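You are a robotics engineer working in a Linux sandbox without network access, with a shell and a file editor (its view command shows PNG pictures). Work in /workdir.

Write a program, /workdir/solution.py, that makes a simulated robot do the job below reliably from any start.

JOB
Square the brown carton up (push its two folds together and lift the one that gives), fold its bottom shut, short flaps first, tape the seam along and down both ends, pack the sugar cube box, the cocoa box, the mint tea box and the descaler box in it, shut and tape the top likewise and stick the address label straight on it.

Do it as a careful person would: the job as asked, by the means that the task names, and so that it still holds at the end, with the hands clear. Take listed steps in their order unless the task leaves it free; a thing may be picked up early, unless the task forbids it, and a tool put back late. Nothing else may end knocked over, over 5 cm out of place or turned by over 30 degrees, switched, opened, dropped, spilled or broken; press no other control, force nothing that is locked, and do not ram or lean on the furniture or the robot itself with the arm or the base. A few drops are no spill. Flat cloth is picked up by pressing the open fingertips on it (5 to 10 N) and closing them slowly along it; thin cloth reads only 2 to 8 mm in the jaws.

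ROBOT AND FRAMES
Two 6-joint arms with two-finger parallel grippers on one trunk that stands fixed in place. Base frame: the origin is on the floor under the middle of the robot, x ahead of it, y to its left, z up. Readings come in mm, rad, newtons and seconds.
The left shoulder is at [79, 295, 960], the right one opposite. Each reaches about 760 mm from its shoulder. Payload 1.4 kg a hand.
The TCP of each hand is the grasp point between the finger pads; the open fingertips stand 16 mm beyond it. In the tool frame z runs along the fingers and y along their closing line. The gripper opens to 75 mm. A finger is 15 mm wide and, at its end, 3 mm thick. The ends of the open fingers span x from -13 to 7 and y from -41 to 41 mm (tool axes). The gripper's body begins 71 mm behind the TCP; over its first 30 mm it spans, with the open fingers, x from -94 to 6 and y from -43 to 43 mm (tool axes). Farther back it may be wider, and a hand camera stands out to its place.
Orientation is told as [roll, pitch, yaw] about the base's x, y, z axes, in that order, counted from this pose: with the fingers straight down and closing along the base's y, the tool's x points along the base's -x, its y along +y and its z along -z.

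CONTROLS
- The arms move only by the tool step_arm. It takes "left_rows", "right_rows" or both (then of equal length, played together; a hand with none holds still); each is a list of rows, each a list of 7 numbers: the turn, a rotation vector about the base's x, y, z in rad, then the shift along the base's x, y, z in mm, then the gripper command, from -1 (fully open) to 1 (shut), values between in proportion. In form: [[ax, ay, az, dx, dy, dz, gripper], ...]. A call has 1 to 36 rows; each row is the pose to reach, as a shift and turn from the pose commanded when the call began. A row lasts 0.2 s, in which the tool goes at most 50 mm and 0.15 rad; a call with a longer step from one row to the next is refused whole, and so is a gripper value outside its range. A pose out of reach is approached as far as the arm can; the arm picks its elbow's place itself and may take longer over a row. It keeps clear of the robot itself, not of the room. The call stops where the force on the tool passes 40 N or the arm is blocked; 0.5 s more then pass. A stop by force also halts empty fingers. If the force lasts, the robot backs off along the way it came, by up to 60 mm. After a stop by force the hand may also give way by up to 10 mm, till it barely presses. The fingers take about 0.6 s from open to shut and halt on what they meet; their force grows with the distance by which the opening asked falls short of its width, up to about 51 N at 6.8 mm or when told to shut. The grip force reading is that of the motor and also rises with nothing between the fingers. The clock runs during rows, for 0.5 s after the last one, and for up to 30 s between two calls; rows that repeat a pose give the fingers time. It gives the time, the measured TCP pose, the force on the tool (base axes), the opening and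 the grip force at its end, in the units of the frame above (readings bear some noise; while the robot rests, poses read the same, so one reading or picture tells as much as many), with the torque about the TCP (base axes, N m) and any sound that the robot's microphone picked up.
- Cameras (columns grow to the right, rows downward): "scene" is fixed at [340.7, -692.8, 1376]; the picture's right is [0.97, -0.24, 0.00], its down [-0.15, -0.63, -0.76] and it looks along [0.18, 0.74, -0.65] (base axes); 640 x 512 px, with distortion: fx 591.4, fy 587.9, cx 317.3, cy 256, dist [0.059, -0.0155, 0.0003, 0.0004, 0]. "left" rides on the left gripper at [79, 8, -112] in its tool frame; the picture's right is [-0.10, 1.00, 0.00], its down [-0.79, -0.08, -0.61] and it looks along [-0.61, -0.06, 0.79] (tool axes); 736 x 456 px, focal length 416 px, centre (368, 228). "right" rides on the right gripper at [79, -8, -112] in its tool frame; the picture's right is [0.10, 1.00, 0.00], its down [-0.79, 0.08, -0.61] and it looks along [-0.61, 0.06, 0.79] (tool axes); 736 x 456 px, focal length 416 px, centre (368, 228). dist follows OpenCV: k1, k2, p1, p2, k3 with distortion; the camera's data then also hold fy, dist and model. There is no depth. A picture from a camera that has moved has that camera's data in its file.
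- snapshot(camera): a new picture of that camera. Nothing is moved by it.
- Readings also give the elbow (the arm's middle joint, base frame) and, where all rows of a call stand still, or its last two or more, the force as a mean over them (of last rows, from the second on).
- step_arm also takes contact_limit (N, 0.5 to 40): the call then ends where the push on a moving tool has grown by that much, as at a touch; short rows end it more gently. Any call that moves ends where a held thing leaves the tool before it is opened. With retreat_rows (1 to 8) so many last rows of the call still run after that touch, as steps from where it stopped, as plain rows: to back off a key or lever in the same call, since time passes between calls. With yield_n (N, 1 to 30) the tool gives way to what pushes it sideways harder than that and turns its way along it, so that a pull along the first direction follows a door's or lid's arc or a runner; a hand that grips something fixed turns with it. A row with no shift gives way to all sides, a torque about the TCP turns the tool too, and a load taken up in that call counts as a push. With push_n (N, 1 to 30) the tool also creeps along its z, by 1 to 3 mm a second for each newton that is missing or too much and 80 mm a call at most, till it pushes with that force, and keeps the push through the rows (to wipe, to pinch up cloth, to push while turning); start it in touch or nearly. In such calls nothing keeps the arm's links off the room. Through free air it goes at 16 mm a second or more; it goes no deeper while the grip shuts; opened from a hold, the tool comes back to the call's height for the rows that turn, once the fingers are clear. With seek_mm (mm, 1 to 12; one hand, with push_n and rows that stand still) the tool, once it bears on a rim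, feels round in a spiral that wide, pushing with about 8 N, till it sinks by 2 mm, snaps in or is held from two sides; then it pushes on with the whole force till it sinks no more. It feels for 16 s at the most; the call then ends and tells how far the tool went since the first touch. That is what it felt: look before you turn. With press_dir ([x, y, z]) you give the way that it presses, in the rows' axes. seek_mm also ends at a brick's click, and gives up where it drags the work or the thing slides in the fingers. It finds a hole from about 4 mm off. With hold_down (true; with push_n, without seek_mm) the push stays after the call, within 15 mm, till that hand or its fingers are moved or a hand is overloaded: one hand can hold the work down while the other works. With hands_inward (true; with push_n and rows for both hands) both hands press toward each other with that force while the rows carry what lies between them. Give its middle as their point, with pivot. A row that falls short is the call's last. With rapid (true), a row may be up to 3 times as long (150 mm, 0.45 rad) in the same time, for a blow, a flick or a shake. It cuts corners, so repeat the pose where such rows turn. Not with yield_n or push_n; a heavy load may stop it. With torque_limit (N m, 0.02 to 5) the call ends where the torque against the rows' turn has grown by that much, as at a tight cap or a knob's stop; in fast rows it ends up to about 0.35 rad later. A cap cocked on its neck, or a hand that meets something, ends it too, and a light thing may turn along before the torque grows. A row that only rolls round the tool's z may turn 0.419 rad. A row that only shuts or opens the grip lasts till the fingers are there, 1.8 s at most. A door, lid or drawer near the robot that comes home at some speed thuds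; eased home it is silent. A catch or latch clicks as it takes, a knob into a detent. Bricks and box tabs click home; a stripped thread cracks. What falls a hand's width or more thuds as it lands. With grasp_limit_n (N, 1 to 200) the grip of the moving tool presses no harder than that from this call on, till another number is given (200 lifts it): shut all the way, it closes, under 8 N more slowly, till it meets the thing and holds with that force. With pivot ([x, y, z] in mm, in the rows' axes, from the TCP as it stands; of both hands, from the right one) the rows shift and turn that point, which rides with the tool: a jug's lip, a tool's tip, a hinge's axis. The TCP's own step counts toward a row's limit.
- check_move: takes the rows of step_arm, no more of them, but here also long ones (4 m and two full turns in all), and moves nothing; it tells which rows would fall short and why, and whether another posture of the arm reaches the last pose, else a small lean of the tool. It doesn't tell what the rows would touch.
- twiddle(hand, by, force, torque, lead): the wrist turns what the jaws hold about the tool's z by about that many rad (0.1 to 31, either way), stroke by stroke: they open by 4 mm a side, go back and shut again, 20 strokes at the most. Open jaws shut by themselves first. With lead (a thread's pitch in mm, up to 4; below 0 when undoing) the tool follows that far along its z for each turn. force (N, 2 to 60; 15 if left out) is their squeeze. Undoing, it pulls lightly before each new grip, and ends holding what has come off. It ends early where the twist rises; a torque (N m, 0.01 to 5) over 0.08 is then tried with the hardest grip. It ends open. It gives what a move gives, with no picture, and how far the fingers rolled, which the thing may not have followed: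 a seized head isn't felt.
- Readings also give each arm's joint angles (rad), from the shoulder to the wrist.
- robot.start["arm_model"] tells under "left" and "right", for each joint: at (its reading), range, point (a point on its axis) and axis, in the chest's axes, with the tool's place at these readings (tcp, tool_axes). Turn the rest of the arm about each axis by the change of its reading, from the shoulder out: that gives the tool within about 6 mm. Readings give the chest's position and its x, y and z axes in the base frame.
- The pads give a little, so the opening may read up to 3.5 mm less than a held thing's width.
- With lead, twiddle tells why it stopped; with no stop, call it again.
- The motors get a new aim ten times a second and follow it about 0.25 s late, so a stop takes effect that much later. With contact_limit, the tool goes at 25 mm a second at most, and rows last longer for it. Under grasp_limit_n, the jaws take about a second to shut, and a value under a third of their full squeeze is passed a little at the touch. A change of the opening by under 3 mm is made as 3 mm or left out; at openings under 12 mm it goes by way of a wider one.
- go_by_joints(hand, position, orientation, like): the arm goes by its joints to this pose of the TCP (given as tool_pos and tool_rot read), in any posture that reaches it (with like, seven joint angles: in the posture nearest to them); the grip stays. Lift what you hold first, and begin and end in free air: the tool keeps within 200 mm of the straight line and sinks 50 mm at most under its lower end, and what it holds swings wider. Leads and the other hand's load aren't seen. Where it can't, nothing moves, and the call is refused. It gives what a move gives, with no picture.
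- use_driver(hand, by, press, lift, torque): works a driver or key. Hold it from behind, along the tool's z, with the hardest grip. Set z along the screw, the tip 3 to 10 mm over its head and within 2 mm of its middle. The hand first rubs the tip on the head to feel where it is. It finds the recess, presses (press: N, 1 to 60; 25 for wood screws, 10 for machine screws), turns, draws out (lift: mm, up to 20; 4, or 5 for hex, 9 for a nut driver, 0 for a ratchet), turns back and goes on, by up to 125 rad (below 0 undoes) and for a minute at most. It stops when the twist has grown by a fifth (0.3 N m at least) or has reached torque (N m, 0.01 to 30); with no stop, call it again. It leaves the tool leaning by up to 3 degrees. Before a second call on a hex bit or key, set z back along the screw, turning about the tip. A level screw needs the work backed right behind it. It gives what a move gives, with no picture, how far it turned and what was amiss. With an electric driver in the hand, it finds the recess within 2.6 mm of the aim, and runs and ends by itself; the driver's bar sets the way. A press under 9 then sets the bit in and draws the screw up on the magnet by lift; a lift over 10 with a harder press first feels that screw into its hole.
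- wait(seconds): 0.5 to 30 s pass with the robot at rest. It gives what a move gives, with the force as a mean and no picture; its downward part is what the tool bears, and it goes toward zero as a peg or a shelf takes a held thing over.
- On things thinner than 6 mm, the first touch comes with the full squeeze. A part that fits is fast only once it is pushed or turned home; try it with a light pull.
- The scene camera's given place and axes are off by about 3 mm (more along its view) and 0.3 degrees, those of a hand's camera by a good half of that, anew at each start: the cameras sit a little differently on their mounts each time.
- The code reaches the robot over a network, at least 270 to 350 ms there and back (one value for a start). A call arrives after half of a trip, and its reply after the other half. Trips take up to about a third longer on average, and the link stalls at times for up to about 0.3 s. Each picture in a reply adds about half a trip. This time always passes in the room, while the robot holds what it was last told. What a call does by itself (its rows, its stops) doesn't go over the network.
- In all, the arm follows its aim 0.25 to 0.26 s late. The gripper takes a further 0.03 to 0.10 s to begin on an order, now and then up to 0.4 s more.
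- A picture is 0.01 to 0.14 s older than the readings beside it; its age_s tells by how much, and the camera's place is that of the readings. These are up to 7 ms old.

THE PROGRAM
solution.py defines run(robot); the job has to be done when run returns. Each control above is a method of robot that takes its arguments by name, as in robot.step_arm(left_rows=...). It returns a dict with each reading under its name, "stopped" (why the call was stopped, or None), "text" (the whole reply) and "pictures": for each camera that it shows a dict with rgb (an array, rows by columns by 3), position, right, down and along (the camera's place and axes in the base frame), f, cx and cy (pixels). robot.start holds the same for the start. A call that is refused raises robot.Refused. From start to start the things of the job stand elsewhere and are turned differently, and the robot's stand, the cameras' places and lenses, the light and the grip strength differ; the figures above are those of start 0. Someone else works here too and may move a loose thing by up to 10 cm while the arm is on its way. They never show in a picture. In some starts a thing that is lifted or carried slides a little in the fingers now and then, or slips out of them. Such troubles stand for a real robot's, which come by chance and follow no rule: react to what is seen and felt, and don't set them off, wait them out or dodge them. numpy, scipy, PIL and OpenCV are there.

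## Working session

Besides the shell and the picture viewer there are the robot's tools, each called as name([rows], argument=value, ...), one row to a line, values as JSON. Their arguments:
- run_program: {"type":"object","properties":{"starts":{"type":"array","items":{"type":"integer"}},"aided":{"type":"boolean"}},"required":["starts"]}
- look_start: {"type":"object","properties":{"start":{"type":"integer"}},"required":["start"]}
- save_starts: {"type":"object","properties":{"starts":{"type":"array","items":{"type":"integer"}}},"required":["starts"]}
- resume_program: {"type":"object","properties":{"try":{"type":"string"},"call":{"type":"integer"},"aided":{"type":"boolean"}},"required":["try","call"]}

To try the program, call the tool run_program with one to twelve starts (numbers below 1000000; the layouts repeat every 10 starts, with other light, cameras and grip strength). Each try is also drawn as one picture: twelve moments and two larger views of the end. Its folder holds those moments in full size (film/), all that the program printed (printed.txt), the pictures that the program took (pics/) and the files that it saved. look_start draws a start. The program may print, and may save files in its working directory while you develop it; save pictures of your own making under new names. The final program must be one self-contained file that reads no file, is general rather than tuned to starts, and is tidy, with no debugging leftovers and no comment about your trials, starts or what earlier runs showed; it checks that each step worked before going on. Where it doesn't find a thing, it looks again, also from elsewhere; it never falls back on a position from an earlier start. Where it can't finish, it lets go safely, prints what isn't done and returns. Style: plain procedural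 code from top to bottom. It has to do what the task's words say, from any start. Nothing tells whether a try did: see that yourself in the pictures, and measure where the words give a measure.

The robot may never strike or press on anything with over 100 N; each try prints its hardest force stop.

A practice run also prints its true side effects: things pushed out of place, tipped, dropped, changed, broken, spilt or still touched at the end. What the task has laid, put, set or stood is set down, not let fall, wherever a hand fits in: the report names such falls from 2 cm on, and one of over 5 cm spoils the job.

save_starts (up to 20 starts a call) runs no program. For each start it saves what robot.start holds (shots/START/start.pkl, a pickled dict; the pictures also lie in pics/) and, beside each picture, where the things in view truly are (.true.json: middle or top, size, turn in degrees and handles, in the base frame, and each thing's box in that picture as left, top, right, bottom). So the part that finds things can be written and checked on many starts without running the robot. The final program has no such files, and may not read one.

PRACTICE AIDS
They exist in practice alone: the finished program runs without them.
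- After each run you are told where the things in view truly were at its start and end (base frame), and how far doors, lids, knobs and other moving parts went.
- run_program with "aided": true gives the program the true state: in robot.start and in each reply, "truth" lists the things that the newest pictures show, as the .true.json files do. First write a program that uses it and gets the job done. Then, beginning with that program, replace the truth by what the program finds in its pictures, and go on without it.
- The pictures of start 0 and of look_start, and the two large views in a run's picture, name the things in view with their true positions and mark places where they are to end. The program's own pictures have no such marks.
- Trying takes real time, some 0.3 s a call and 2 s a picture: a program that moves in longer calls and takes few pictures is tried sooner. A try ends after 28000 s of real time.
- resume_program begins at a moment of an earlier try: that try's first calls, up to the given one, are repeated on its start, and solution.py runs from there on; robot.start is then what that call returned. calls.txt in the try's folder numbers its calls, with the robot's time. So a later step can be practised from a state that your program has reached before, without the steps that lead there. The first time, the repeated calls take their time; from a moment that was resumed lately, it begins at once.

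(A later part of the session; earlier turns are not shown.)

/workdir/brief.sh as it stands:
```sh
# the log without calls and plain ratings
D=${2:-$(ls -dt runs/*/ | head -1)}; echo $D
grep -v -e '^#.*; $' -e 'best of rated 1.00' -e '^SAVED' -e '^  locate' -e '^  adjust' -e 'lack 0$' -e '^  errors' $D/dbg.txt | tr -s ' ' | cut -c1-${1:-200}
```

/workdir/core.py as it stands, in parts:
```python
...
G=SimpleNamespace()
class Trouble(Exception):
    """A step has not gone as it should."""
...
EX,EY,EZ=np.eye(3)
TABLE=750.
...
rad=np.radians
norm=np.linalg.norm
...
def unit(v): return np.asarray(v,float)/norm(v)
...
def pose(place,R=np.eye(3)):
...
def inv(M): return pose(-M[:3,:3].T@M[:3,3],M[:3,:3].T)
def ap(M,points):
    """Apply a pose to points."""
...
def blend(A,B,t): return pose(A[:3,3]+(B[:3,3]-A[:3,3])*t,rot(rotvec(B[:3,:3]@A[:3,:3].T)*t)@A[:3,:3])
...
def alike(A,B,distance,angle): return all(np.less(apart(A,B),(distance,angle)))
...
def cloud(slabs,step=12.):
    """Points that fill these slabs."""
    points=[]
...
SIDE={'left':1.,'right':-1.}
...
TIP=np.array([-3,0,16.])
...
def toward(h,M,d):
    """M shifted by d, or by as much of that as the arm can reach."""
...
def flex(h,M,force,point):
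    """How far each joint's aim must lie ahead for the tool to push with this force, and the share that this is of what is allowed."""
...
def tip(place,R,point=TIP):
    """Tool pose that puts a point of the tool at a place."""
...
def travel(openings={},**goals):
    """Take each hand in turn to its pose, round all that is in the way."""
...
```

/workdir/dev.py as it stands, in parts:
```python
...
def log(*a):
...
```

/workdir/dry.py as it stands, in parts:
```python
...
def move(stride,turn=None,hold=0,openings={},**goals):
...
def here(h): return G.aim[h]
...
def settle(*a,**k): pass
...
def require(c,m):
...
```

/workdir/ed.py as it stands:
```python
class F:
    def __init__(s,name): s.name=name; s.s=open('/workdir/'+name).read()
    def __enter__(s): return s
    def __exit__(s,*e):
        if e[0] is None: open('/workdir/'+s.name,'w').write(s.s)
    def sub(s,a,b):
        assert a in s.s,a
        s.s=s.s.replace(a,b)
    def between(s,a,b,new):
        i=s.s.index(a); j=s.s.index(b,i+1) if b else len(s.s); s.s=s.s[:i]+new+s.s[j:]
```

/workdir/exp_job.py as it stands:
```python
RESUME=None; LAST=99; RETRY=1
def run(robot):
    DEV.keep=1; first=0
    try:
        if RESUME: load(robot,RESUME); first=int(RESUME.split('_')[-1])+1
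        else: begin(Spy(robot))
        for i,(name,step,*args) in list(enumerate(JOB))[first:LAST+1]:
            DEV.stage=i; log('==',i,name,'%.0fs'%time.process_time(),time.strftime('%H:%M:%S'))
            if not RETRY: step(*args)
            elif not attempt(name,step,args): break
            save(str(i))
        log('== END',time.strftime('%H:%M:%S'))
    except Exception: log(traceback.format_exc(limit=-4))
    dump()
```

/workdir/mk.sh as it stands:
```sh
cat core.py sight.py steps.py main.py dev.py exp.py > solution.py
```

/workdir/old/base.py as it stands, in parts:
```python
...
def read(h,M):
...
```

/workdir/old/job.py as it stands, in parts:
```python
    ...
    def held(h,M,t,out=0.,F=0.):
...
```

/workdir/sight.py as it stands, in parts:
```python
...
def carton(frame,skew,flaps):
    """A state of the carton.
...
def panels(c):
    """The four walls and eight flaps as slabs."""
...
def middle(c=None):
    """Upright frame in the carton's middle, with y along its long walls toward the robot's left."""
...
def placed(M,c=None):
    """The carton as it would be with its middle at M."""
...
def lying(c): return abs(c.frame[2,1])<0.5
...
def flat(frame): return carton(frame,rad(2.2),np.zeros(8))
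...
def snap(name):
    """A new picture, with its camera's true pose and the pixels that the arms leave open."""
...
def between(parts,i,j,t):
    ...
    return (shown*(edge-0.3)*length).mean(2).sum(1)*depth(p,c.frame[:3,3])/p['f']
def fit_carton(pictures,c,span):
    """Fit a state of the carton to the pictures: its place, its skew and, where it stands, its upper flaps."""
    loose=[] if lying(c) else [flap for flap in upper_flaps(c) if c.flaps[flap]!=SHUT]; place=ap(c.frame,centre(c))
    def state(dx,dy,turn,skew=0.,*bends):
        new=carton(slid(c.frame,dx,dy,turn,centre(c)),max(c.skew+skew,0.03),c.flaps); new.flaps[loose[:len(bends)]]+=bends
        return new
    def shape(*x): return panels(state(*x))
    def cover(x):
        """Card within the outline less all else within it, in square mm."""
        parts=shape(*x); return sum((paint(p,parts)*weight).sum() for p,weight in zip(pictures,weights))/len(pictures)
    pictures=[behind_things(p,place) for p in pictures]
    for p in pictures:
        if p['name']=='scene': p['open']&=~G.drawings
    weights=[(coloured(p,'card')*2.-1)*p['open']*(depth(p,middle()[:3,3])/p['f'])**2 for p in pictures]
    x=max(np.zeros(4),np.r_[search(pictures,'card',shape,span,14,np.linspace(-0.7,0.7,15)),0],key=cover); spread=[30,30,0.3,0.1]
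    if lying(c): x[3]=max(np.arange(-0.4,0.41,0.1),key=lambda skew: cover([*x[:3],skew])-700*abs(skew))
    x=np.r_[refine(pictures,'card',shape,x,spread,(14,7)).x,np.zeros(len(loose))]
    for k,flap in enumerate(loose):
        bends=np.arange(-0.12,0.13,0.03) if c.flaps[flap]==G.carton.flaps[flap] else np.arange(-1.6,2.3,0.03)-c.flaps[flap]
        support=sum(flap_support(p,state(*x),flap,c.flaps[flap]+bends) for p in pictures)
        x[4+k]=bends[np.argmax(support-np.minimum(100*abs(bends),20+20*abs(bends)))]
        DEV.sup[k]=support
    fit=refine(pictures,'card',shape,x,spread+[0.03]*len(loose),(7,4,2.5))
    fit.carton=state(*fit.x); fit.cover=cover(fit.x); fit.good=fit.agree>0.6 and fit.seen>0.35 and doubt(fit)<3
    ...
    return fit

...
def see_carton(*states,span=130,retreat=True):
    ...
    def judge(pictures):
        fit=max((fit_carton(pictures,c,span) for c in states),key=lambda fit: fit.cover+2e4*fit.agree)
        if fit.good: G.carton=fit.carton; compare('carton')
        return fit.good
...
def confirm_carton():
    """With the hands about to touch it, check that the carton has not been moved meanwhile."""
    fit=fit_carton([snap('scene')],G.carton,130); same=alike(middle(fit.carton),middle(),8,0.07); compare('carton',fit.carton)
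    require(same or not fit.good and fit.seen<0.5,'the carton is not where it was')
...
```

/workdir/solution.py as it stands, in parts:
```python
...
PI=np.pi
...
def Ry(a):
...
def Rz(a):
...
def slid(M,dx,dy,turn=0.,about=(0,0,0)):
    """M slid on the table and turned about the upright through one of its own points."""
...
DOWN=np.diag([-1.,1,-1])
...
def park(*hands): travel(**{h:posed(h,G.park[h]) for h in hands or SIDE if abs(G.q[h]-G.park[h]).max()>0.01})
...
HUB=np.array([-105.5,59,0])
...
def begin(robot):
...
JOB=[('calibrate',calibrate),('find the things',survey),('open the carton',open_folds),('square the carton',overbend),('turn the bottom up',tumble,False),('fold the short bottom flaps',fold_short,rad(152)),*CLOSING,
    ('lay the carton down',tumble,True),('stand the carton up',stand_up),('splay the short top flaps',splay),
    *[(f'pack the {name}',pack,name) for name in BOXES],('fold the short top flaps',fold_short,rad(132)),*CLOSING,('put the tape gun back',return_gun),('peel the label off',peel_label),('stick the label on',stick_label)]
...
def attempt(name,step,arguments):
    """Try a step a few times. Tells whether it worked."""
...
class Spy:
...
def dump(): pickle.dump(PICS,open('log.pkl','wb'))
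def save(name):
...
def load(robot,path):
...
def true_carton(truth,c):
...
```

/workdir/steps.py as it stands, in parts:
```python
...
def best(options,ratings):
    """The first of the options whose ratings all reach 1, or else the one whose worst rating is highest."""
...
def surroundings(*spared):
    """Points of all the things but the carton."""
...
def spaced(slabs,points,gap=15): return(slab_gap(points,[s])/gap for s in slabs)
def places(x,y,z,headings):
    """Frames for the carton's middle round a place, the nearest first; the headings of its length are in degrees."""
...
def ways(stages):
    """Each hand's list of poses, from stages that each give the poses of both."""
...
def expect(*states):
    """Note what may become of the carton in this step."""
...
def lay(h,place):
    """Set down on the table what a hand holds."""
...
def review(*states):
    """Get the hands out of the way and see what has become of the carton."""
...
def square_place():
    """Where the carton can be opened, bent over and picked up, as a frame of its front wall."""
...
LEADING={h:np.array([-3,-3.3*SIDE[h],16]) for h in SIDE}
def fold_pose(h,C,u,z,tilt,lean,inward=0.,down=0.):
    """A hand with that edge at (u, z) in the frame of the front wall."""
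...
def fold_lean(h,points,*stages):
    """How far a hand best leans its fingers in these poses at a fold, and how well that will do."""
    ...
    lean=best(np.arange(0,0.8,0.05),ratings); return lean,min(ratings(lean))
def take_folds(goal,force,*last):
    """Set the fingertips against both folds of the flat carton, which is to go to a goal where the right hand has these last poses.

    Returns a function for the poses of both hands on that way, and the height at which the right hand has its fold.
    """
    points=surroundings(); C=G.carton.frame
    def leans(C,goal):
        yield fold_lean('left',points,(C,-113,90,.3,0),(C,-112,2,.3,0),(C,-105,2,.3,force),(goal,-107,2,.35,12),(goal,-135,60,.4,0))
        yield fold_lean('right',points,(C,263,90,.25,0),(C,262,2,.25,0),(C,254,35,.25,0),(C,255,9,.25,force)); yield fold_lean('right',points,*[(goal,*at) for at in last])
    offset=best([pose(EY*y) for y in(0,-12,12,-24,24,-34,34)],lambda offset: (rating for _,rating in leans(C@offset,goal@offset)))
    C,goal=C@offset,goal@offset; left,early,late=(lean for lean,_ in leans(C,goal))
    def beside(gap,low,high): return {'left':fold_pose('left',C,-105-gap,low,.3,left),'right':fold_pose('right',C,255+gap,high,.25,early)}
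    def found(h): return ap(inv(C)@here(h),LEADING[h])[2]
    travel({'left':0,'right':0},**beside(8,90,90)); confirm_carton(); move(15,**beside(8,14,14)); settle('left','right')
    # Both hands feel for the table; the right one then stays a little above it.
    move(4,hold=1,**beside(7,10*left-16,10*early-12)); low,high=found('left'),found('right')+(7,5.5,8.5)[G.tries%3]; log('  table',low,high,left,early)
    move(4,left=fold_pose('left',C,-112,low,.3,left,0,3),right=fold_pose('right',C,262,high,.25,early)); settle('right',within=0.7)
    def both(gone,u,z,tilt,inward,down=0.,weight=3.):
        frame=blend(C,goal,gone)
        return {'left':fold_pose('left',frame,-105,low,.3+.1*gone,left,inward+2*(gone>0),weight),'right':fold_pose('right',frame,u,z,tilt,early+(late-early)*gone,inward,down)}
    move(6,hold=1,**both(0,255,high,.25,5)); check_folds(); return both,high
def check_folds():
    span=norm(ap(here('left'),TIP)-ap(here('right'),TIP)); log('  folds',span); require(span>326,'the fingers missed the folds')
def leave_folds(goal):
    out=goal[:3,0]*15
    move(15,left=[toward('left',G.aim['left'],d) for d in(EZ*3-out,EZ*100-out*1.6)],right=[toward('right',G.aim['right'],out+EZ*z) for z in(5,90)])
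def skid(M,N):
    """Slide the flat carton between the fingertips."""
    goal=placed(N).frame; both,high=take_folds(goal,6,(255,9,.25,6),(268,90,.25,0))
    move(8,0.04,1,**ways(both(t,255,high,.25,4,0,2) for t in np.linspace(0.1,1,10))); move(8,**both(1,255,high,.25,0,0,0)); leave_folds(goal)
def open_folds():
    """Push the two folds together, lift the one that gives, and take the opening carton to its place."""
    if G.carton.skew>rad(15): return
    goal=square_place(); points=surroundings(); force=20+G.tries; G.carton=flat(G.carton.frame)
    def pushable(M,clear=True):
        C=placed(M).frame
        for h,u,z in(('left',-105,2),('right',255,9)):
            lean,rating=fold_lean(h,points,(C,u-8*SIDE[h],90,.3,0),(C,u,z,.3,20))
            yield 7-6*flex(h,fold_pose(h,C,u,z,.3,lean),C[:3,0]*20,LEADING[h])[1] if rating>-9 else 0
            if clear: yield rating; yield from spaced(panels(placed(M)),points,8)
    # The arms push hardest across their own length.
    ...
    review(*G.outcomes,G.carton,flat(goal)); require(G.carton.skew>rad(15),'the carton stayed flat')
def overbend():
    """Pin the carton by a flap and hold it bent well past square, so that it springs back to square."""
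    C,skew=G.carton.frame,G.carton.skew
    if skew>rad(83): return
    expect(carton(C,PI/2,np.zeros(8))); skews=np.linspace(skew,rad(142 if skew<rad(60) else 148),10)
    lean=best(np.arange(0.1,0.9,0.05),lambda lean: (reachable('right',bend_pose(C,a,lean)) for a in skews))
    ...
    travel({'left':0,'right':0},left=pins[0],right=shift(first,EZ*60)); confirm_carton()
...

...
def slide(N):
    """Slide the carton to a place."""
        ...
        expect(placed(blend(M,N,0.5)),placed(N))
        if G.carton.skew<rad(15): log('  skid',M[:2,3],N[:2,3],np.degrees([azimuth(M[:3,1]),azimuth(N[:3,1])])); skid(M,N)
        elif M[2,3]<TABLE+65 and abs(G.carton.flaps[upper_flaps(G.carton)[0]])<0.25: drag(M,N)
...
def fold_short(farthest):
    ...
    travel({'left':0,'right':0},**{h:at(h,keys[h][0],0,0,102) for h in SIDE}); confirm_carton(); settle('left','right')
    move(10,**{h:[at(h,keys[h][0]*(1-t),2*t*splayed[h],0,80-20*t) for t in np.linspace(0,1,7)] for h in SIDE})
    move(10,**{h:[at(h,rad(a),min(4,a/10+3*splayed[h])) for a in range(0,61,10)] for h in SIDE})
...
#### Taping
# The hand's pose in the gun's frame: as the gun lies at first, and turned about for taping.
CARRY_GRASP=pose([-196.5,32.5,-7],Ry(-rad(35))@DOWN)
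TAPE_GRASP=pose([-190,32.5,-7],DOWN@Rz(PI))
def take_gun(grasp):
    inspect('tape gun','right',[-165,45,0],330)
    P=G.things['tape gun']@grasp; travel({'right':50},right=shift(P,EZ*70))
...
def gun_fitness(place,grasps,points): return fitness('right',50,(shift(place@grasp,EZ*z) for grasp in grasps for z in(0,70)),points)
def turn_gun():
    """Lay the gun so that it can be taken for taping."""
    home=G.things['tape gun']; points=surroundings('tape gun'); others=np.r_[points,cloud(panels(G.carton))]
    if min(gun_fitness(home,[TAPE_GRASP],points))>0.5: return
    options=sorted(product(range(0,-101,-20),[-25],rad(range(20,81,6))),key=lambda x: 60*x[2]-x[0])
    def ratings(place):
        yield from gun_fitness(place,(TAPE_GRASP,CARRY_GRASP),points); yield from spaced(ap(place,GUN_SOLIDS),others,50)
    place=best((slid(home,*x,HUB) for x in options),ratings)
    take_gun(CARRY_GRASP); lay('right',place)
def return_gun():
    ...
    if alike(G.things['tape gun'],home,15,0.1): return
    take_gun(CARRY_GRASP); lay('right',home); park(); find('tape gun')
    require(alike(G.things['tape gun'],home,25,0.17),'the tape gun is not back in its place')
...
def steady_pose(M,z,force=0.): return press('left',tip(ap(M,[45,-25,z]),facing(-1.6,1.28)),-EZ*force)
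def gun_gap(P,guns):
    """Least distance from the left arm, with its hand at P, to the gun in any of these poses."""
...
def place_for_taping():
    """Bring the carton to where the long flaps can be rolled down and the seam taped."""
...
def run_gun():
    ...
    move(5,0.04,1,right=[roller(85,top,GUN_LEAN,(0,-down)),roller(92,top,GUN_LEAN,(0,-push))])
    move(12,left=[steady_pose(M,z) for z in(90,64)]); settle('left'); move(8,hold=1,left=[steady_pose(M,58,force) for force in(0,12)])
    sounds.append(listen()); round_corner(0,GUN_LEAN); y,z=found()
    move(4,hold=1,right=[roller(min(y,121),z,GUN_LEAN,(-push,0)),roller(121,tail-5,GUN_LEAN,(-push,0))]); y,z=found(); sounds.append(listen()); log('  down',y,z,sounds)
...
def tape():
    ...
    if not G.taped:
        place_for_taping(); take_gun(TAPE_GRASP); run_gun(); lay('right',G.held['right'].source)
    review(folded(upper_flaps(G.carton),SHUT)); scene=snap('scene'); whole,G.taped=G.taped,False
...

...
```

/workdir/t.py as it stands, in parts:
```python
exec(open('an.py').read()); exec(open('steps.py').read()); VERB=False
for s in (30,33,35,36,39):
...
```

```bash
cd /workdir; python3 - <<'E'
from ed import F
with F('sight.py') as f:
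    f.sub('def fit_carton(pictures,c,span):\n    """Fit a state of the carton to the pictures: its place, its skew and, where it stands, its upper flaps."""',
          'def fit_carton(pictures,c,span,rigid=False):\n    """Fit a state of the carton to the pictures: its place, its skew unless that is known and, where it stands, its upper flaps."""')
    f.sub("spread=[30,30,0.3,0.1]\n    if lying(c): x[3]","spread=[30,30,0.3,0.002 if rigid else 0.1]\n    if lying(c) and not rigid: x[3]")
    f.sub("fit=max((fit_carton(pictures,c,span) for c in states)","fit=max((fit_carton(pictures,c,span,not retreat) for c in states)")
    f.sub("fit=fit_carton([snap('scene')],G.carton,130); same=alike(middle(fit.carton),middle(),8,0.07)","fit=fit_carton([snap('scene')],G.carton,130,True); same=alike(middle(fit.carton),middle(),8+3*G.tries,0.07+0.02*G.tries)")
with F('steps.py') as f:
    f.sub("2*t*splayed[h],0,80-20*t) for t in np.linspace(0,1,7)]","2*t*splayed[h],0,max(80-66*t,58-3*G.tries)) for t in np.linspace(0,1,7)]")
    f.sub("""settle('left'); move(8,hold=1,left=[steady_pose(M,58,force) for force in(0,12)])
""","""settle('left'); steady(M)
""")
    f.sub("def gun_gap(P,guns):",'''def steady(M):
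    """Bear down on the carton: harder while it is empty, and less hard where the arm counts that as being blocked."""
    for force in np.array([1,0.8,0.6])*(12 if M[2,3]>TABLE+100 else 8):
        try: move(8,hold=1,left=[steady_pose(M,58),steady_pose(M,58,force)]); return
        except Trouble: continue
def gun_gap(P,guns):''')
    f.sub("place_for_taping(); take_gun(TAPE_GRASP)","turn_gun(); place_for_taping(); take_gun(TAPE_GRASP)")
    f.sub("options=sorted(product(range(0,-101,-20),[-25],rad(range(20,81,6))),key=lambda x: 60*x[2]-x[0])\n","options=sorted(product(range(0,-101,-20),[-25],rad(range(20,81,6))),key=lambda x: 60*x[2]-x[0])\n")
    f.sub("    home=G.things['tape gun']; points=surroundings('tape gun'); others=np.r_[points,cloud(panels(G.carton))]\n    if min(gun_fitness(home,[TAPE_GRASP],points))>0.5: return","    home=G.homes['tape gun']; points=surroundings('tape gun'); others=np.r_[points,cloud(panels(G.carton))]\n    if min(gun_fitness(G.things['tape gun'],[TAPE_GRASP],points))>0.5: return")
    f.between("def take_folds(goal","def overbend():",'''def take_folds(goal,force,*last):
    """Set the fingertips against both folds of the flat carton, which is to go to a goal where the right hand has these last poses.

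    The carton opens best where the left hand meets the lower layer of card and the right hand the upper one.
    Returns a function for the poses of both hands on that way, and the height of the right hand's tip.
    """
    points=surroundings(); C=G.carton.frame
    def leans(C,goal):
        yield fold_lean('left',points,(C,-113,90,.3,0),(C,-112,2,.3,0),(C,-105,2,.3,force),(goal,-107,2,.35,12),(goal,-135,60,.4,0))
        yield fold_lean('right',points,(C,263,90,0,0),(C,262,2,0,0),(C,254,35,0,0),(C,255,9,0,force)); yield fold_lean('right',points,*[(goal,*at) for at in last])
    offset=best([pose(EY*y) for y in(0,-12,12,-24,24,-34,34)],lambda offset: (rating for _,rating in leans(C@offset,goal@offset)))
    C,goal=C@offset,goal@offset; left,early,late=(lean for lean,_ in leans(C,goal))
    def beside(gap,low,high): return {'left':fold_pose('left',C,-105-gap,low,.3,left),'right':fold_pose('right',C,255+gap,high,0,early)}
    def found(h): return ap(inv(C)@here(h),LEADING[h])[2]
    travel({'left':0,'right':0},**beside(8,90,90)); confirm_carton(); move(15,**beside(8,14,14)); settle('left','right')
    # Both hands feel for the table; the right one then stays a little above it.
    move(4,hold=1,**beside(7,10*left-16,10*early-12)); low,high=found('left'),found('right')+(4,6,2.5)[G.tries%3]; log('  table',low,high,left,early)
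    move(4,left=fold_pose('left',C,-112,low,.3,left,0,3),right=fold_pose('right',C,262,high,0,early)); settle('right',within=1)
    def both(gone,u,z,inward,down=0.,weight=3.):
        frame=blend(C,goal,gone)
        return {'left':fold_pose('left',frame,-105,low,.3+.1*gone,left,inward+2*(gone>0),weight),'right':fold_pose('right',frame,u,z,0,early+(late-early)*gone,inward,down)}
    move(6,hold=1,**both(0,255,high,5)); check_folds(344); return both,high
def check_folds(least):
    """The distance between the fingertips, which tells whether they still have the folds between them."""
    span=norm(ap(here('left'),TIP)-ap(here('right'),TIP)); log('  folds',span); require(span>least,'the fingers missed the folds'); return span
def leave_folds(goal):
    out=goal[:3,0]*15
    move(15,left=[toward('left',G.aim['left'],d) for d in(EZ*3-out,EZ*100-out*1.6)],right=[toward('right',G.aim['right'],out+EZ*z) for z in(5,90)])
def skid(M,N):
    """Slide the flat carton between the fingertips."""
    goal=placed(N).frame; both,high=take_folds(goal,6,(255,9,0,6),(268,90,0,0))
    move(8,0.04,1,**ways(both(t,255,high,4,0,2) for t in np.linspace(0.1,1,10))); move(8,**both(1,255,high,0,0,0)); leave_folds(goal)
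def open_folds():
    """Push the two folds together, lift the one that gives, and take the opening carton to its place."""
    if G.carton.skew>rad(22): return
    goal=square_place(); points=surroundings(); force=21+1.5*G.tries; G.carton=flat(G.carton.frame)
    def pushable(M,clear=True):
        C=placed(M).frame
        for h,u,z,tilt in(('left',-105,2,.3),('right',255,9,0)):
            lean,rating=fold_lean(h,points,(C,u-8*SIDE[h],90,tilt,0),(C,u,z,tilt,20))
            yield 7-6*flex(h,fold_pose(h,C,u,z,tilt,lean),C[:3,0]*20,LEADING[h])[1] if rating>-9 else 0
            if clear: yield rating; yield from spaced(panels(placed(M)),points,8)
    # The arms push hardest across their own length.
    if min(pushable(middle(),False))<0.6: slide(best(places(*middle()[:3,3],[90,82,74]),pushable))
    expect(*[carton(frame,rad(31),np.zeros(8)) for frame in(goal,G.carton.frame)]); both,high=take_folds(goal,20,(115,145,0,5),(200,150,0,0))
    def lifted(lift,force): return both(0,255-lift**2/500,high+lift,force,force*lift/360)
    def opened(skew,force,gone,under):
        at=np.array([107+150*np.cos(rad(skew)),1+150*np.sin(rad(skew))-under]); return both(gone,*at,*force*unit(at+[105,0]),0)
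    move(12,hold=1,**lifted(0,force)); span=check_folds(328); move(5,hold=1,**lifted(42,force)); check_folds(322)
    move(10,**ways([opened(25,10,0,4),opened(35,7,0,5)]))
    if check_folds(315)>span+4:
        move(8,**ways(lifted(*at) for at in((42,6),(0,5),(0,0)))); leave_folds(G.carton.frame); raise Trouble('the carton stayed flat')
    for stage in((45,6,.3,6),(55,6,1,7),(70,5,1,10),(84,5,1,14)): move(10,**opened(*stage))
    move(12,**ways(opened(skew,force,1,under) for skew,force,under in((65,2,10),(50,1,8),(38,0,6),(32,0,3)))); leave_folds(goal)
    review(*G.outcomes,G.carton,flat(goal)); require(G.carton.skew>rad(22),'the carton has fallen flat again')
''')
    f.sub("    C,skew=G.carton.frame,G.carton.skew\n    if skew>rad(83): return\n","    open_folds(); C,skew=G.carton.frame,G.carton.skew\n    if skew>rad(83): return\n")
    f.sub("if G.carton.skew<rad(15): log('  skid'","if G.carton.skew<rad(22): log('  skid'")
E
grep -h 'SEE carton' runs/103*/dbg.txt | grep -o 'sk [1-5][0-9] ' | sort | uniq -c; cat exp_job.py | head -3; grep SAVED runs/103_start3[257]/dbg.txt | grep -E 'SAVED (1|8|11|16) '
```

```text
      2 sk 17 
      4 sk 27 
      5 sk 28 
      5 sk 29 
     10 sk 30 
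      1 sk 31 
      2 sk 32 
      4 sk 33 
      2 sk 34 
RESUME=None; LAST=99; RETRY=1
def run(robot):
    DEV.keep=1; first=0
runs/103_start32/dbg.txt:SAVED 1 call 62
runs/103_start32/dbg.txt:SAVED 8 call 205
runs/103_start32/dbg.txt:SAVED 11 call 401
runs/103_start35/dbg.txt:SAVED 1 call 62
runs/103_start35/dbg.txt:SAVED 8 call 210
runs/103_start35/dbg.txt:SAVED 11 call 425
runs/103_start35/dbg.txt:SAVED 16 call 516
runs/103_start37/dbg.txt:SAVED 1 call 62
```

```bash
cd /workdir; python3 - <<'E'
from ed import F
with F('steps.py') as f:
    f.sub("""def turn_gun():""",'''def carry_gun(place):
    """Take the gun to a place, by a grasp that is within reach at both ends."""
    points=surroundings('tape gun'); grasps=[carry_grasp(tilt) for tilt in(35,20,50,5)]+[TAPE_GRASP]
    def ratings(grasp): return(2*rating for A in(G.things['tape gun'],place) for rating in gun_fitness(A,[grasp],points))
    take_gun(best(grasps,ratings)); lay('right',place)
def turn_gun():''')
    f.sub("CARRY_GRASP=pose([-196.5,32.5,-7],Ry(-rad(35))@DOWN)\nTAPE_GRASP=pose([-190,32.5,-7],DOWN@Rz(PI))\n","TAPE_GRASP=pose([-190,32.5,-7],DOWN@Rz(PI))\ndef carry_grasp(tilt=35): return pose([-190-tilt*0.186,32.5,-7],Ry(-rad(tilt))@DOWN)\n")
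    f.sub("# The hand's pose in the gun's frame: as the gun lies at first, and turned about for taping.","# The hand's pose in the gun's frame: for taping, and turned about for carrying it.")
    f.sub("(TAPE_GRASP,CARRY_GRASP)","(TAPE_GRASP,carry_grasp())")
    f.sub("""    place=best((slid(home,*x,HUB) for x in options),ratings)
    take_gun(CARRY_GRASP); lay('right',place)""","    carry_gun(best((slid(home,*x,HUB) for x in options),ratings))")
    f.sub("take_gun(CARRY_GRASP); lay('right',home); park()","carry_gun(home); park()")
E
cat > exp.py <<'E'
CASES={'103_start37/st_1':3,'103_start32/st_8':12,'103_start35/st_16':17}; LAST=99; RETRY=1
def run(robot):
    DEV.keep=1; first=0; last=LAST
    try:
        case=[k for k in CASES if abs(pickle.load(open('/workdir/runs/'+k+'.pkl','rb'))[1]['last']['clock']-robot.start['clock'])<3]
        if robot.start['clock']>5: load(robot,case[0]); first=int(case[0].split('_')[-1])+1; last=CASES[case[0]]; hook(case[0])
        else: begin(Spy(robot))
        for i,(name,step,*args) in list(enumerate(JOB))[first:last+1]:
            DEV.stage=i; log('==',i,name,'%.0fs'%time.process_time(),time.strftime('%H:%M:%S'))
            if not RETRY: step(*args)
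            elif not attempt(name,step,args): attempt('free the hands',free_hands,()); break
            save(str(i))
        log('== END',time.strftime('%H:%M:%S'))
    except Exception: log(traceback.format_exc(limit=-4))
    dump()
def peek():
    p=snap('scene'); t=true_carton(DEV.truth,G.carton)
    if t: log('  peek',middle(t)[:3,3],np.degrees(t.flaps).round(),'up',t.frame[:3,1].round(2)*100)
def hook(case):
    global play
    if '32' not in case: return
    old=play
    def play(paths,openings={},**o):
        who=traceback.extract_stack()[-3].name; n=len(next(iter(paths.values())))
        if who=='splay' and n>8 or who=='run_gun' and n>12 and 'right' in paths:
            k=3 if who=='splay' else 6
            for i in range(0,n,k):
                old({h:v[i:i+k] for h,v in paths.items()},openings,**o)
                if who=='splay': peek()
                else: A=inv(middle())@here('right')@inv(G.held['right'].grasp); log('  axle',A[:3,3],'axis',A[:3,2]*57)
        else: old(paths,openings,**o)
E
sh mk.sh; python3 -c "import ast;ast.parse(open('solution.py').read())"
```

```text
(no output)
```

resume_program(try="103_start37", call=62, aided=true)

```text
start 37: the program ran to its end; ended at 120 s after 0 calls; force stops 0; side effects: none; picture: runs/104_start37/film.png
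truly, at the start (base frame, mm): sugar cube box middle [405.0, 127.0, 768.0], turned 2.0 degrees; brown carton inside top [484.0, -27.0, 828.0], turned -98.0 degrees; cocoa box middle [400.0, 220.0, 770.0], turned -14.0 degrees; mint tea box middle [521.0, 132.0, 770.0], turned -21.0 degrees; descaler box middle [527.0, 240.0, 765.0], turned 16.0 degrees; address label middle [688.0, 152.0, 825.0], turned -100.0 degrees; brown carton back bottom flap middle [419.0, -169.0, 761.0], turned to 0.0 degrees (shut 90.0, open 0.0); brown carton right bottom flap middle [418.0, -199.0, 754.0], turned to -0.0 degrees (shut 90.0, open 0.0); brown carton front bottom flap middle [440.0, -20.0, 752.0], turned to 0.0 degrees (shut 90.0, open 0.0); brown carton left bottom flap middle [448.0, 9.0, 758.0], turned to 0.0 degrees (shut 90.0, open 0.0); brown carton back wall middle [506.0, -181.0, 761.0], turned to 178.0 degrees (shut 90.0, open 0.0); brown carton right wall middle [502.0, -211.0, 754.0], turned to 2.0 degrees (shut 90.0, open 0.0); brown carton left wall middle [532.0, -3.0, 758.0], turned to 2.0 degrees (shut 90.0, open 0.0); brown carton back top flap middle [594.0, -194.0, 761.0], turned to 0.0 degrees (shut 90.0, open 0.0); brown carton right top flap middle [586.0, -223.0, 754.0], turned to -0.0 degrees (shut 90.0, open 0.0); brown carton front top flap middle [616.0, -46.0, 752.0], turned to 0.0 degrees (shut 90.0, open 0.0)
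truly, at the end (base frame, mm): sugar cube box middle [405.0, 127.0, 768.0], turned 2.0 degrees; brown carton inside top [484.0, -27.0, 828.0], turned -98.0 degrees; cocoa box middle [400.0, 220.0, 770.0], turned -14.0 degrees; mint tea box middle [521.0, 132.0, 770.0], turned -21.0 degrees; descaler box middle [527.0, 240.0, 765.0], turned 16.0 degrees; address label middle [688.0, 152.0, 825.0], turned -100.0 degrees; teal t-shirt middle [488.0, 492.0, 799.0], its own corners (two of the hem, then the upper outer ends) [[495.0, 400.0, 758.0], [470.0, 503.0, 757.0], [611.0, 412.0, 767.0], [428.0, 425.0, 756.0]], the middle of its top edge [519.0, 601.0, 759.0], 12% lying open; kit crate middle [510.0, 501.0, 792.0], turned 0.0 degrees; brown carton right bottom flap middle [418.0, -199.0, 754.0], turned to -0.0 degrees (shut 90.0, open 0.0); brown carton back bottom flap middle [419.0, -169.0, 761.0], turned to 0.0 degrees (shut 90.0, open 0.0); red tape gun middle [529.0, -428.0, 779.0], turned 9.0 degrees
truly, parts that move: brown carton back bottom flap turns from 90 (shut) to 0 (open) degrees: 0 at the start, 0 to 0 on the way, 0 at the end; brown carton right bottom flap turns from 90 (shut) to 0 (open) degrees: -0 at the start, -0 to -0 on the way, -0 at the end; brown carton front bottom flap turns from 90 (shut) to 0 (open) degrees: 0 at the start, 0 to 0 on the way, 0 at the end; brown carton left bottom flap turns from 90 (shut) to 0 (open) degrees: 0 at the start, 0 to 0 on the way, 0 at the end; brown carton back wall turns from 90 (shut) to 0 (open) degrees: 178 at the start, 178 to 178 on the way, 178 at the end; brown carton right wall turns from 90 (shut) to 0 (open) degrees: 2 at the start, 2 to 2 on the way, 2 at the end; brown carton left wall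 turns from 90 (shut) to 0 (open) degrees: 2 at the start, 2 to 2 on the way, 2 at the end; brown carton back top flap turns from 90 (shut) to 0 (open) degrees: 0 at the start, 0 to 0 on the way, 0 at the end
```

resume_program(try="103_start32", call=205, aided=true)

```text
start 32: the program ran to its end; ended at 575 s after 10 calls; force stops 0; side effects: parcel gun is still touched; picture: runs/105_start32/film.png
truly, at the start (base frame, mm): brown carton middle [455.0, 44.0, 752.0], turned -90.0 degrees; sugar cube box middle [360.0, 244.0, 768.0], turned 0.0 degrees; brown carton inside top [410.0, 44.0, 828.0], turned -90.0 degrees; cocoa box middle [360.0, 344.0, 770.0], turned 0.0 degrees; mint tea box middle [485.0, 244.0, 770.0], turned 0.0 degrees; descaler box middle [485.0, 344.0, 765.0], turned 0.0 degrees; address label middle [614.0, 269.0, 825.0], turned -90.0 degrees; brown carton front bottom flap middle [366.0, 44.0, 752.0], turned to 0.0 degrees (shut 90.0, open 0.0); brown carton left bottom flap middle [370.0, 74.0, 758.0], turned to 0.0 degrees (shut 90.0, open 0.0); brown carton back bottom flap middle [366.0, -106.0, 761.0], turned to 0.0 degrees (shut 90.0, open 0.0); brown carton right bottom flap middle [370.0, -136.0, 754.0], turned to -0.0 degrees (shut 90.0, open 0.0); brown carton left wall middle [455.0, 74.0, 758.0], turned to 2.0 degrees (shut 90.0, open 0.0); brown carton back wall middle [455.0, -106.0, 761.0], turned to 178.0 degrees (shut 90.0, open 0.0); brown carton right wall middle [455.0, -136.0, 754.0], turned to 2.0 degrees (shut 90.0, open 0.0); brown carton left top flap middle [540.0, 74.0, 758.0], turned to 0.0 degrees (shut 90.0, open 0.0); brown carton front top flap middle [544.0, 44.0, 752.0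], turned to 0.0 degrees (shut 90.0, open 0.0)
truly, at the end (base frame, mm): brown carton middle [419.0, -159.0, 876.0], turned -40.0 degrees; sugar cube box middle [360.0, 244.0, 768.0], turned 0.0 degrees; cocoa box middle [360.0, 344.0, 770.0], turned 0.0 degrees; mint tea box middle [485.0, 244.0, 770.0], turned 0.0 degrees; descaler box middle [485.0, 344.0, 765.0], turned 0.0 degrees; address label middle [614.0, 269.0, 825.0], turned -90.0 degrees; red tape gun middle [492.0, -376.0, 814.0], turned 44.0 degrees; brown carton right top flap middle [553.0, -172.0, 792.0], turned to -0.0 degrees (shut 90.0, open 0.0); brown carton front top flap middle [420.0, -159.0, 788.0], turned to 0.7 degrees (shut 90.0, open 0.0); brown carton right wall middle [553.0, -172.0, 876.0], turned to 87.4 degrees (shut 90.0, open 0.0); teal t-shirt middle [438.0, 592.0, 799.0], its own corners (two of the hem, then the upper outer ends) [[445.0, 500.0, 758.0], [420.0, 603.0, 757.0], [562.0, 512.0, 767.0], [378.0, 525.0, 756.0]], the middle of its top edge [469.0, 701.0, 759.0], 12% lying open; brown carton right bottom flap middle [525.0, -146.0, 917.0], turned to 99.3 degrees (shut 90.0, open 0.0); brown carton front bottom flap middle [436.0, -139.0, 955.0], turned to 43.4 degrees (shut 90.0, open 0.0); kit crate middle [460.0, 601.0, 792.0], turned 0.0 degrees; brown carton back top flap middle [523.0, -47.0, 788.0], turned to 0.9 degrees (shut 90.0, open 0.0); brown carton left bottom flap middle [417.0, -59.0, 916.0], turned to 100.6 degrees (shut 90.0, open 0.0)
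truly, parts that move: brown carton front bottom flap turns from 90 (shut) to 0 (open) degrees: 0 at the start, -0.8 to 77.5 on the way, 43.4 at the end; brown carton left bottom flap turns from 90 (shut) to 0 (open) degrees: 0 at the start, 0 to 165.2 on the way, 100.6 at the end; brown carton back bottom flap turns from 90 (shut) to 0 (open) degrees: 0 at the start, 0 to 77.2 on the way, 43.1 at the end; brown carton right bottom flap turns from 90 (shut) to 0 (open) degrees: -0 at the start, -0 to 163.1 on the way, 99.3 at the end; brown carton left wall turns from 90 (shut) to 0 (open) degrees: 2 at the start, 2 to 135 on the way, 87.4 at the end; brown carton back wall turns from 90 (shut) to 0 (open) degrees: 178 at the start, 45 to 178 on the way, 92.6 at the end; brown carton right wall turns from 90 (shut) to 0 (open) degrees: 2 at the start, 2 to 135 on the way, 87.4 at the end; brown carton left top flap turns from 90 (shut) to 0 (open) degrees: 0 at the start, 0 to 0 on the way, -0 at the end
```

```bash
cd /workdir; tail -n 8 runs/104_start37/dbg.txt | cut -c1-200; tail -n 8 runs/105_start32/dbg.txt | cut -c1-200; head -3 runs/105_start32/dbg.txt
```

```text
Traceback (most recent call last):
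  File "solution.py", line 1343, in run
    if robot.start['clock']>5: load(robot,case[0]); first=int(case[0].split('_')[-1])+1; last=CASES[case[0]]; hook(case[0])
                                          ~~~~^^^
IndexError: list index out of range

    return _broadcast_to(array, shape, subok=subok, readonly=True)
    it = np.nditer(
        (array,), flags=['multi_index', 'refs_ok', 'zerosize_ok'] + extras,
        op_flags=['readonly'], itershape=shape, order='C')
ValueError: operands could not be broadcast together with remapped shapes [original->remapped]: (40,)  and requested shape (6,)

== 9 tape the seam 1s 09:04:38
#206 t=559 R [ 407.5 -379.8  962.4] e=[ 1.5 -0.   1. ] F=[ 0.2 -0.7 -2.2] w=74.9; 
  locate tape gun ['right'] [-0.7  0.6  0. ] seen 0.95 agree 0.88 fill 0.96 doubt 0.2
```

```bash
cd /workdir; python3 - <<'E'
from ed import F
with F('exp.py') as f:
    f.sub("case=[k for k in CASES if abs(pickle.load(open('/workdir/runs/'+k+'.pkl','rb'))[1]['last']['clock']-robot.start['clock'])<3]","case=sorted(CASES,key=lambda k: abs(pickle.load(open('/workdir/runs/'+k+'.pkl','rb'))[1]['last']['clock']-robot.start['clock']))")
    f.sub("who=traceback.extract_stack()[-3].name; n=","who=traceback.extract_stack()[-3].name*(traceback.extract_stack()[-2].name=='move'); n=")
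E
sh mk.sh
```

```text
(no output)
```

resume_program(try="103_start32", call=205, aided=true)

```text
start 32: the program ran to its end; ended at 983 s after 187 calls; force stops 0; side effects: none; picture: runs/106_start32/film.png
truly, at the start (base frame, mm): brown carton middle [455.0, 44.0, 752.0], turned -90.0 degrees; sugar cube box middle [360.0, 244.0, 768.0], turned 0.0 degrees; brown carton inside top [410.0, 44.0, 828.0], turned -90.0 degrees; cocoa box middle [360.0, 344.0, 770.0], turned 0.0 degrees; mint tea box middle [485.0, 244.0, 770.0], turned 0.0 degrees; descaler box middle [485.0, 344.0, 765.0], turned 0.0 degrees; address label middle [614.0, 269.0, 825.0], turned -90.0 degrees; brown carton front bottom flap middle [366.0, 44.0, 752.0], turned to 0.0 degrees (shut 90.0, open 0.0); brown carton left bottom flap middle [370.0, 74.0, 758.0], turned to 0.0 degrees (shut 90.0, open 0.0); brown carton back bottom flap middle [366.0, -106.0, 761.0], turned to 0.0 degrees (shut 90.0, open 0.0); brown carton right bottom flap middle [370.0, -136.0, 754.0], turned to -0.0 degrees (shut 90.0, open 0.0); brown carton left wall middle [455.0, 74.0, 758.0], turned to 2.0 degrees (shut 90.0, open 0.0); brown carton back wall middle [455.0, -106.0, 761.0], turned to 178.0 degrees (shut 90.0, open 0.0); brown carton right wall middle [455.0, -136.0, 754.0], turned to 2.0 degrees (shut 90.0, open 0.0); brown carton left top flap middle [540.0, 74.0, 758.0], turned to 0.0 degrees (shut 90.0, open 0.0); brown carton front top flap middle [544.0, 44.0, 752.0], turned to 0.0 degrees (shut 90.0, open 0.0)
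truly, at the end (base frame, mm): brown carton middle [486.0, 10.0, 802.0], turned -62.0 degrees; sugar cube box middle [360.0, 244.0, 768.0], turned 0.0 degrees; brown carton inside top [418.0, -26.0, 758.0], turned -62.0 degrees; cocoa box middle [360.0, 344.0, 770.0], turned 0.0 degrees; mint tea box middle [485.0, 244.0, 770.0], turned 0.0 degrees; descaler box middle [485.0, 344.0, 765.0], turned 0.0 degrees; address label middle [614.0, 269.0, 825.0], turned -90.0 degrees; teal t-shirt middle [438.0, 592.0, 799.0], its own corners (two of the hem, then the upper outer ends) [[445.0, 500.0, 758.0], [420.0, 603.0, 757.0], [562.0, 512.0, 767.0], [378.0, 525.0, 756.0]], the middle of its top edge [469.0, 701.0, 759.0], 12% lying open; kit crate middle [460.0, 601.0, 792.0], turned 0.0 degrees; red tape gun middle [493.0, -377.0, 779.0], turned 45.0 degrees
truly, parts that move: brown carton front bottom flap turns from 90 (shut) to 0 (open) degrees: 0 at the start, 0 to 90.6 on the way, 90.3 at the end; brown carton left bottom flap turns from 90 (shut) to 0 (open) degrees: 0 at the start, 0 to 100.6 on the way, 97.9 at the end; brown carton back bottom flap turns from 90 (shut) to 0 (open) degrees: 0 at the start, 0 to 90.6 on the way, 90 at the end; brown carton right bottom flap turns from 90 (shut) to 0 (open) degrees: -0 at the start, -0 to 99.3 on the way, 97.9 at the end; brown carton left wall turns from 90 (shut) to 0 (open) degrees: 2 at the start, 2 to 87.4 on the way, 87.4 at the end; brown carton back wall turns from 90 (shut) to 0 (open) degrees: 178 at the start, 92.6 to 178 on the way, 92.6 at the end; brown carton right wall turns from 90 (shut) to 0 (open) degrees: 2 at the start, 2 to 87.4 on the way, 87.4 at the end; brown carton left top flap turns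 from 90 (shut) to 0 (open) degrees: 0 at the start, -125.8 to 0 on the way, -74.8 at the end
```

resume_program(try="103_start37", call=62, aided=true)

```text
start 37: the program ran to its end; ended at 259 s after 42 calls; force stops 0; side effects: none; picture: runs/107_start37/film.png
truly, at the start (base frame, mm): sugar cube box middle [405.0, 127.0, 768.0], turned 2.0 degrees; brown carton inside top [484.0, -27.0, 828.0], turned -98.0 degrees; cocoa box middle [400.0, 220.0, 770.0], turned -14.0 degrees; mint tea box middle [521.0, 132.0, 770.0], turned -21.0 degrees; descaler box middle [527.0, 240.0, 765.0], turned 16.0 degrees; address label middle [688.0, 152.0, 825.0], turned -100.0 degrees; brown carton back bottom flap middle [419.0, -169.0, 761.0], turned to 0.0 degrees (shut 90.0, open 0.0); brown carton right bottom flap middle [418.0, -199.0, 754.0], turned to -0.0 degrees (shut 90.0, open 0.0); brown carton front bottom flap middle [440.0, -20.0, 752.0], turned to 0.0 degrees (shut 90.0, open 0.0); brown carton left bottom flap middle [448.0, 9.0, 758.0], turned to 0.0 degrees (shut 90.0, open 0.0); brown carton back wall middle [506.0, -181.0, 761.0], turned to 178.0 degrees (shut 90.0, open 0.0); brown carton right wall middle [502.0, -211.0, 754.0], turned to 2.0 degrees (shut 90.0, open 0.0); brown carton left wall middle [532.0, -3.0, 758.0], turned to 2.0 degrees (shut 90.0, open 0.0); brown carton back top flap middle [594.0, -194.0, 761.0], turned to 0.0 degrees (shut 90.0, open 0.0); brown carton right top flap middle [586.0, -223.0, 754.0], turned to -0.0 degrees (shut 90.0, open 0.0); brown carton front top flap middle [616.0, -46.0, 752.0], turned to 0.0 degrees (shut 90.0, open 0.0)
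truly, at the end (base frame, mm): brown carton middle [494.0, -116.0, 752.0], turned -99.0 degrees; sugar cube box middle [405.0, 127.0, 768.0], turned 2.0 degrees; cocoa box middle [400.0, 220.0, 770.0], turned -14.0 degrees; mint tea box middle [521.0, 132.0, 770.0], turned -21.0 degrees; descaler box middle [527.0, 240.0, 765.0], turned 16.0 degrees; address label middle [688.0, 152.0, 825.0], turned -100.0 degrees; teal t-shirt middle [488.0, 492.0, 799.0], its own corners (two of the hem, then the upper outer ends) [[495.0, 400.0, 758.0], [470.0, 503.0, 757.0], [611.0, 412.0, 767.0], [428.0, 425.0, 756.0]], the middle of its top edge [519.0, 601.0, 759.0], 12% lying open; brown carton right bottom flap middle [395.0, -205.0, 829.0], turned to -0.0 degrees (shut 90.0, open 0.0); kit crate middle [510.0, 501.0, 792.0], turned 0.0 degrees; brown carton right wall middle [479.0, -218.0, 829.0], turned to 92.4 degrees (shut 90.0, open 0.0); brown carton back bottom flap middle [407.0, -96.0, 905.0], turned to 0.0 degrees (shut 90.0, open 0.0); red tape gun middle [529.0, -428.0, 779.0], turned 9.0 degrees
truly, parts that move: brown carton back bottom flap turns from 90 (shut) to 0 (open) degrees: 0 at the start, 0 to 0 on the way, 0 at the end; brown carton right bottom flap turns from 90 (shut) to 0 (open) degrees: -0 at the start, -0 to -0 on the way, -0 at the end; brown carton front bottom flap turns from 90 (shut) to 0 (open) degrees: 0 at the start, -0.1 to 0.2 on the way, -0 at the end; brown carton left bottom flap turns from 90 (shut) to 0 (open) degrees: 0 at the start, 0 to 0 on the way, 0 at the end; brown carton back wall turns from 90 (shut) to 0 (open) degrees: 178 at the start, 45 to 178 on the way, 87.6 at the end; brown carton right wall turns from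 90 (shut) to 0 (open) degrees: 2 at the start, 2 to 135 on the way, 92.4 at the end; brown carton left wall turns from 90 (shut) to 0 (open) degrees: 2 at the start, 2 to 32.5 on the way, 32.5 at the end; brown carton back top flap turns from 90 (shut) to 0 (open) degrees: 0 at the start, 0 to 0 on the way, 0 at the end
```

```bash
cd /workdir; grep -e axle -e heard -e straddle -e seam -e peek -e TROUB runs/106_start32/dbg.txt | tr -s ' ' | sed -e 's/^#[0-9]* t=[0-9]* R .*F=/F=/' | cut -c1-120; python3 op.py runs/107*; sh brief.sh 150 runs/107_start37 | grep -v rated | head -20
```

```text
== 9 tape the seam 1s 09:05:44
 straddle [ 0.4 45.4 46.6]
 axle [ -1.6 -121. 7.1] axis [-57. 0.2 0. ]
F=[ 6.4 -3.2 -4.1] w=21.8; ['heard: rip']
 axle [ -2.5 -117.8 6.5] axis [-57. 0.2 0.2]
 axle [ -2.6 -116.6 5.6] axis [-57. 0.1 0.3]
F=[ 3.6 -3.2 -7.5] w=21.8; ['heard: rip, rip']
F=[ 7.6 -1.5 4.3] w=21.8; ['heard: rip']
 axle [ -6.7 -75.8 60.9] axis [-57. -0.4 0.8]
F=[ 3.7 -1.4 4.9] w=21.8; ['heard: rip']
 axle [ -1.6 -63.8 60.3] axis [-57. 0.8 -0.1]
F=[ 3.7 -0.8 4.8] w=21.8; ['heard: rip']
 axle [ -1.8 -39.4 59.8] axis [-57. 0.7 0. ]
F=[ 3.6 -0.8 5. ] w=21.8; ['heard: rip']
 axle [ -1.2 -14. 59.8] axis [-57. 0.9 -0.1]
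F=[ 3. -1.7 5.6] w=21.8; ['heard: rip']
 axle [ 2.1 -8.5 59.8] axis [-57. 0.6 -1.1]
 axle [ 7.3 -4.6 60. ] axis [-56.9 0.3 -2.5]
 axle [11.7 0. 60.2] axis [-56.9 0.4 -3.8]
F=[5.3 0.8 4. ] w=21.8; ['heard: rip']
 axle [11.8 7.8 59.7] axis [-56.9 0.5 -3.9]
 axle [12.5 21.5 59.3] axis [-56.8 0.4 -4.2]
F=[3.8 1. 3.3] w=21.8; ['heard: rip']
 axle [10.2 37.1 59.5] axis [-56.9 0.6 -3.6]
F=[-1.7 -2.4 5.2] w=21.8; ['heard: rip']
 axle [ 7.3 49.5 58.4] axis [-56.9 0.6 -2.9]
F=[ 1.7 -0.9 6.4] w=21.8; ['heard: rip']
 axle [ 3.7 65.2 58.9] axis [-57. 0.6 -2. ]
F=[ 1.9 -0.9 5.4] w=21.8; ['heard: rip']
 axle [-3. 80.7 58.4] axis [-57. 0.9 -0.2]
 axle [-6.9 88.5 59.1] axis [-57. 1.1 0.1]
 axle [-7.2 89.7 58.9] axis [-57. 1.1 0.1]
F=[-2.1 3.9 -0.5] w=21.8; ['heard: rip']
 axle [ -5.2 114.3 31.8] axis [-57. 1.9 -0.3]
F=[-2.2 2.1 -0.6] w=21.8; ['heard: rip, rip']
 axle [ -4.8 114.2 8.8] axis [-57. 1.9 -0.2]
 axle [ -5.2 113.9 3.7] axis [-57. 1.9 -0.1]
F=[-3.3 1.8 -6.8] w=21.8; ['heard: snap']
 seam [1. 1. 1. 1. 1. 1. 1. 1. 1. 1. 1. 1. 1.]
 peek [419.9 -29. 802.7] [90. 98. 90. 98. -0. -6. 1. -7.] up [ 0. 0. 100.]
 peek [420. -27.4 802.3] [ 90. 98. 90. 98. -0. -16. 1. -15.] up [ -0. 0. 100.]
 peek [419.9 -27.5 802.3] [ 90. 98. 90. 98. -0. -32. 1. -24.] up [ -0. 0. 100.]
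 peek [419.5 -27.5 802.3] [ 90. 98. 90. 98. -0. -50. 1. -42.] up [ -0. -0. 100.]
 peek [419.5 -27.5 802.2] [ 90. 98. 90. 98. -0. -66. 1. -65.] up [ -0. -0. 100.]
 peek [419.5 -27.6 802.2] [ 90. 98. 90. 98. -0. -78. 1. -82.] up [ -0. -0. 100.]
 peek [419.5 -27.5 802.3] [ 90. 98. 90. 98. -0. -83. 1. -104.] up [ -0. -0. 100.]
 peek [419.5 -27.6 802.3] [ 90. 98. 90. 98. -0. -83. 1. -119.] up [ -0. -0. 100.]
 peek [419.5 -27.6 802.3] [ 90. 98. 90. 98. -0. -83. 1. -126.] up [ -0. -0. 100.]
 peek [419.4 -29.1 802.3] [ 90. 98. 90. 98. -0. -74. 1. -103.] up [ 0. -0. 100.]
 peek [419.5 -29.2 802.2] [ 90. 98. 90. 98. -0. -60. 1. -87.] up [ -0. 0. 100.]
 peek [419.6 -29.5 802.3] [ 90. 98. 90. 98. -0. -50. 1. -75.] up [ -0. 0. 100.]
 peek [419.6 -29.3 802.2] [ 90. 98. 90. 98. -0. -49. 1. -75.] up [ 0. 0. 100.]
 peek [419.6 -29.3 802.2] [ 90. 98. 90. 98. -0. -49. 1. -75.] up [ 0. 0. 100.]
start37 2.1 0.3 0.4 0.0 | 345(20,19,z2) 340(19,18,z40) 341(5,6,z86) 334(7,6,z96) 322(5,3,z115) 297(2,5,z133) 261(3,4,z135) 354(1,-1,z78) 386(-0,-2,z72)
runs/107_start37
== 2 open the carton 1s 09:13:01
 carton ['scene'] [0.1 0.2] [ 0. -0.] seen 0.51 agree 0.50 doubt 0.4 cover 15913
 SEE carton [ 516. -105. 756.] 82 sk 2 [0 0 0 0 0 0 0 0] err [-1.2 2.5 -0.4] 0.2 true sk 2 [0 0 0 0 0 0 0 0] tilt 0
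 table 2.07477984087609 0.32225402122385205 0.35000000000000003 0.0
 folds 354.9899871274713
 folds 338.8516906418434
 folds 333.5033139290428
 folds 335.16819290444255
 carton ['scene'] [-3. -4.7] [-0.3 1.4] seen 0.99 agree 1.00 doubt 0.2 cover 82578
 carton ['scene'] [-34. -84.1] [-0.4 1.4] seen 0.99 agree 1.00 doubt 0.2 cover 82557
 carton ['scene'] [-34.1 -84.1] [-0.4 30.2] seen 0.99 agree 1.00 doubt 0.2 cover 82578
 carton ['scene'] [-3. -4.7] [-0.3 30.2] seen 0.99 agree 1.00 doubt 0.2 cover 82578
 SEE carton [ 483. -177. 793.] 82 sk 32 [0 0 0 0 0 0 0 0] err [-1.1 1.8 -0.2] 0.5 true sk 32 [0 0 0 0 0 0 0 0] tilt 0
== 3 square the carton 7s 09:13:48
 route left 1 18 lack 0 
 carton ['scene'] [ 0.9 -0.3] [-0.4 -0. ] seen 0.20 agree 0.94 doubt 0.7 cover 2509
 SEE carton [ 484. -178. 793.] 81 sk 32 [0 0 0 0 0 0 0 0] err [-0.1 1.3 -0.4] -0.1 true sk 32 [0 0 0 0 0 0 0 0] tilt 0
#98 t=233 
 route left 2 76 lack 0 
```

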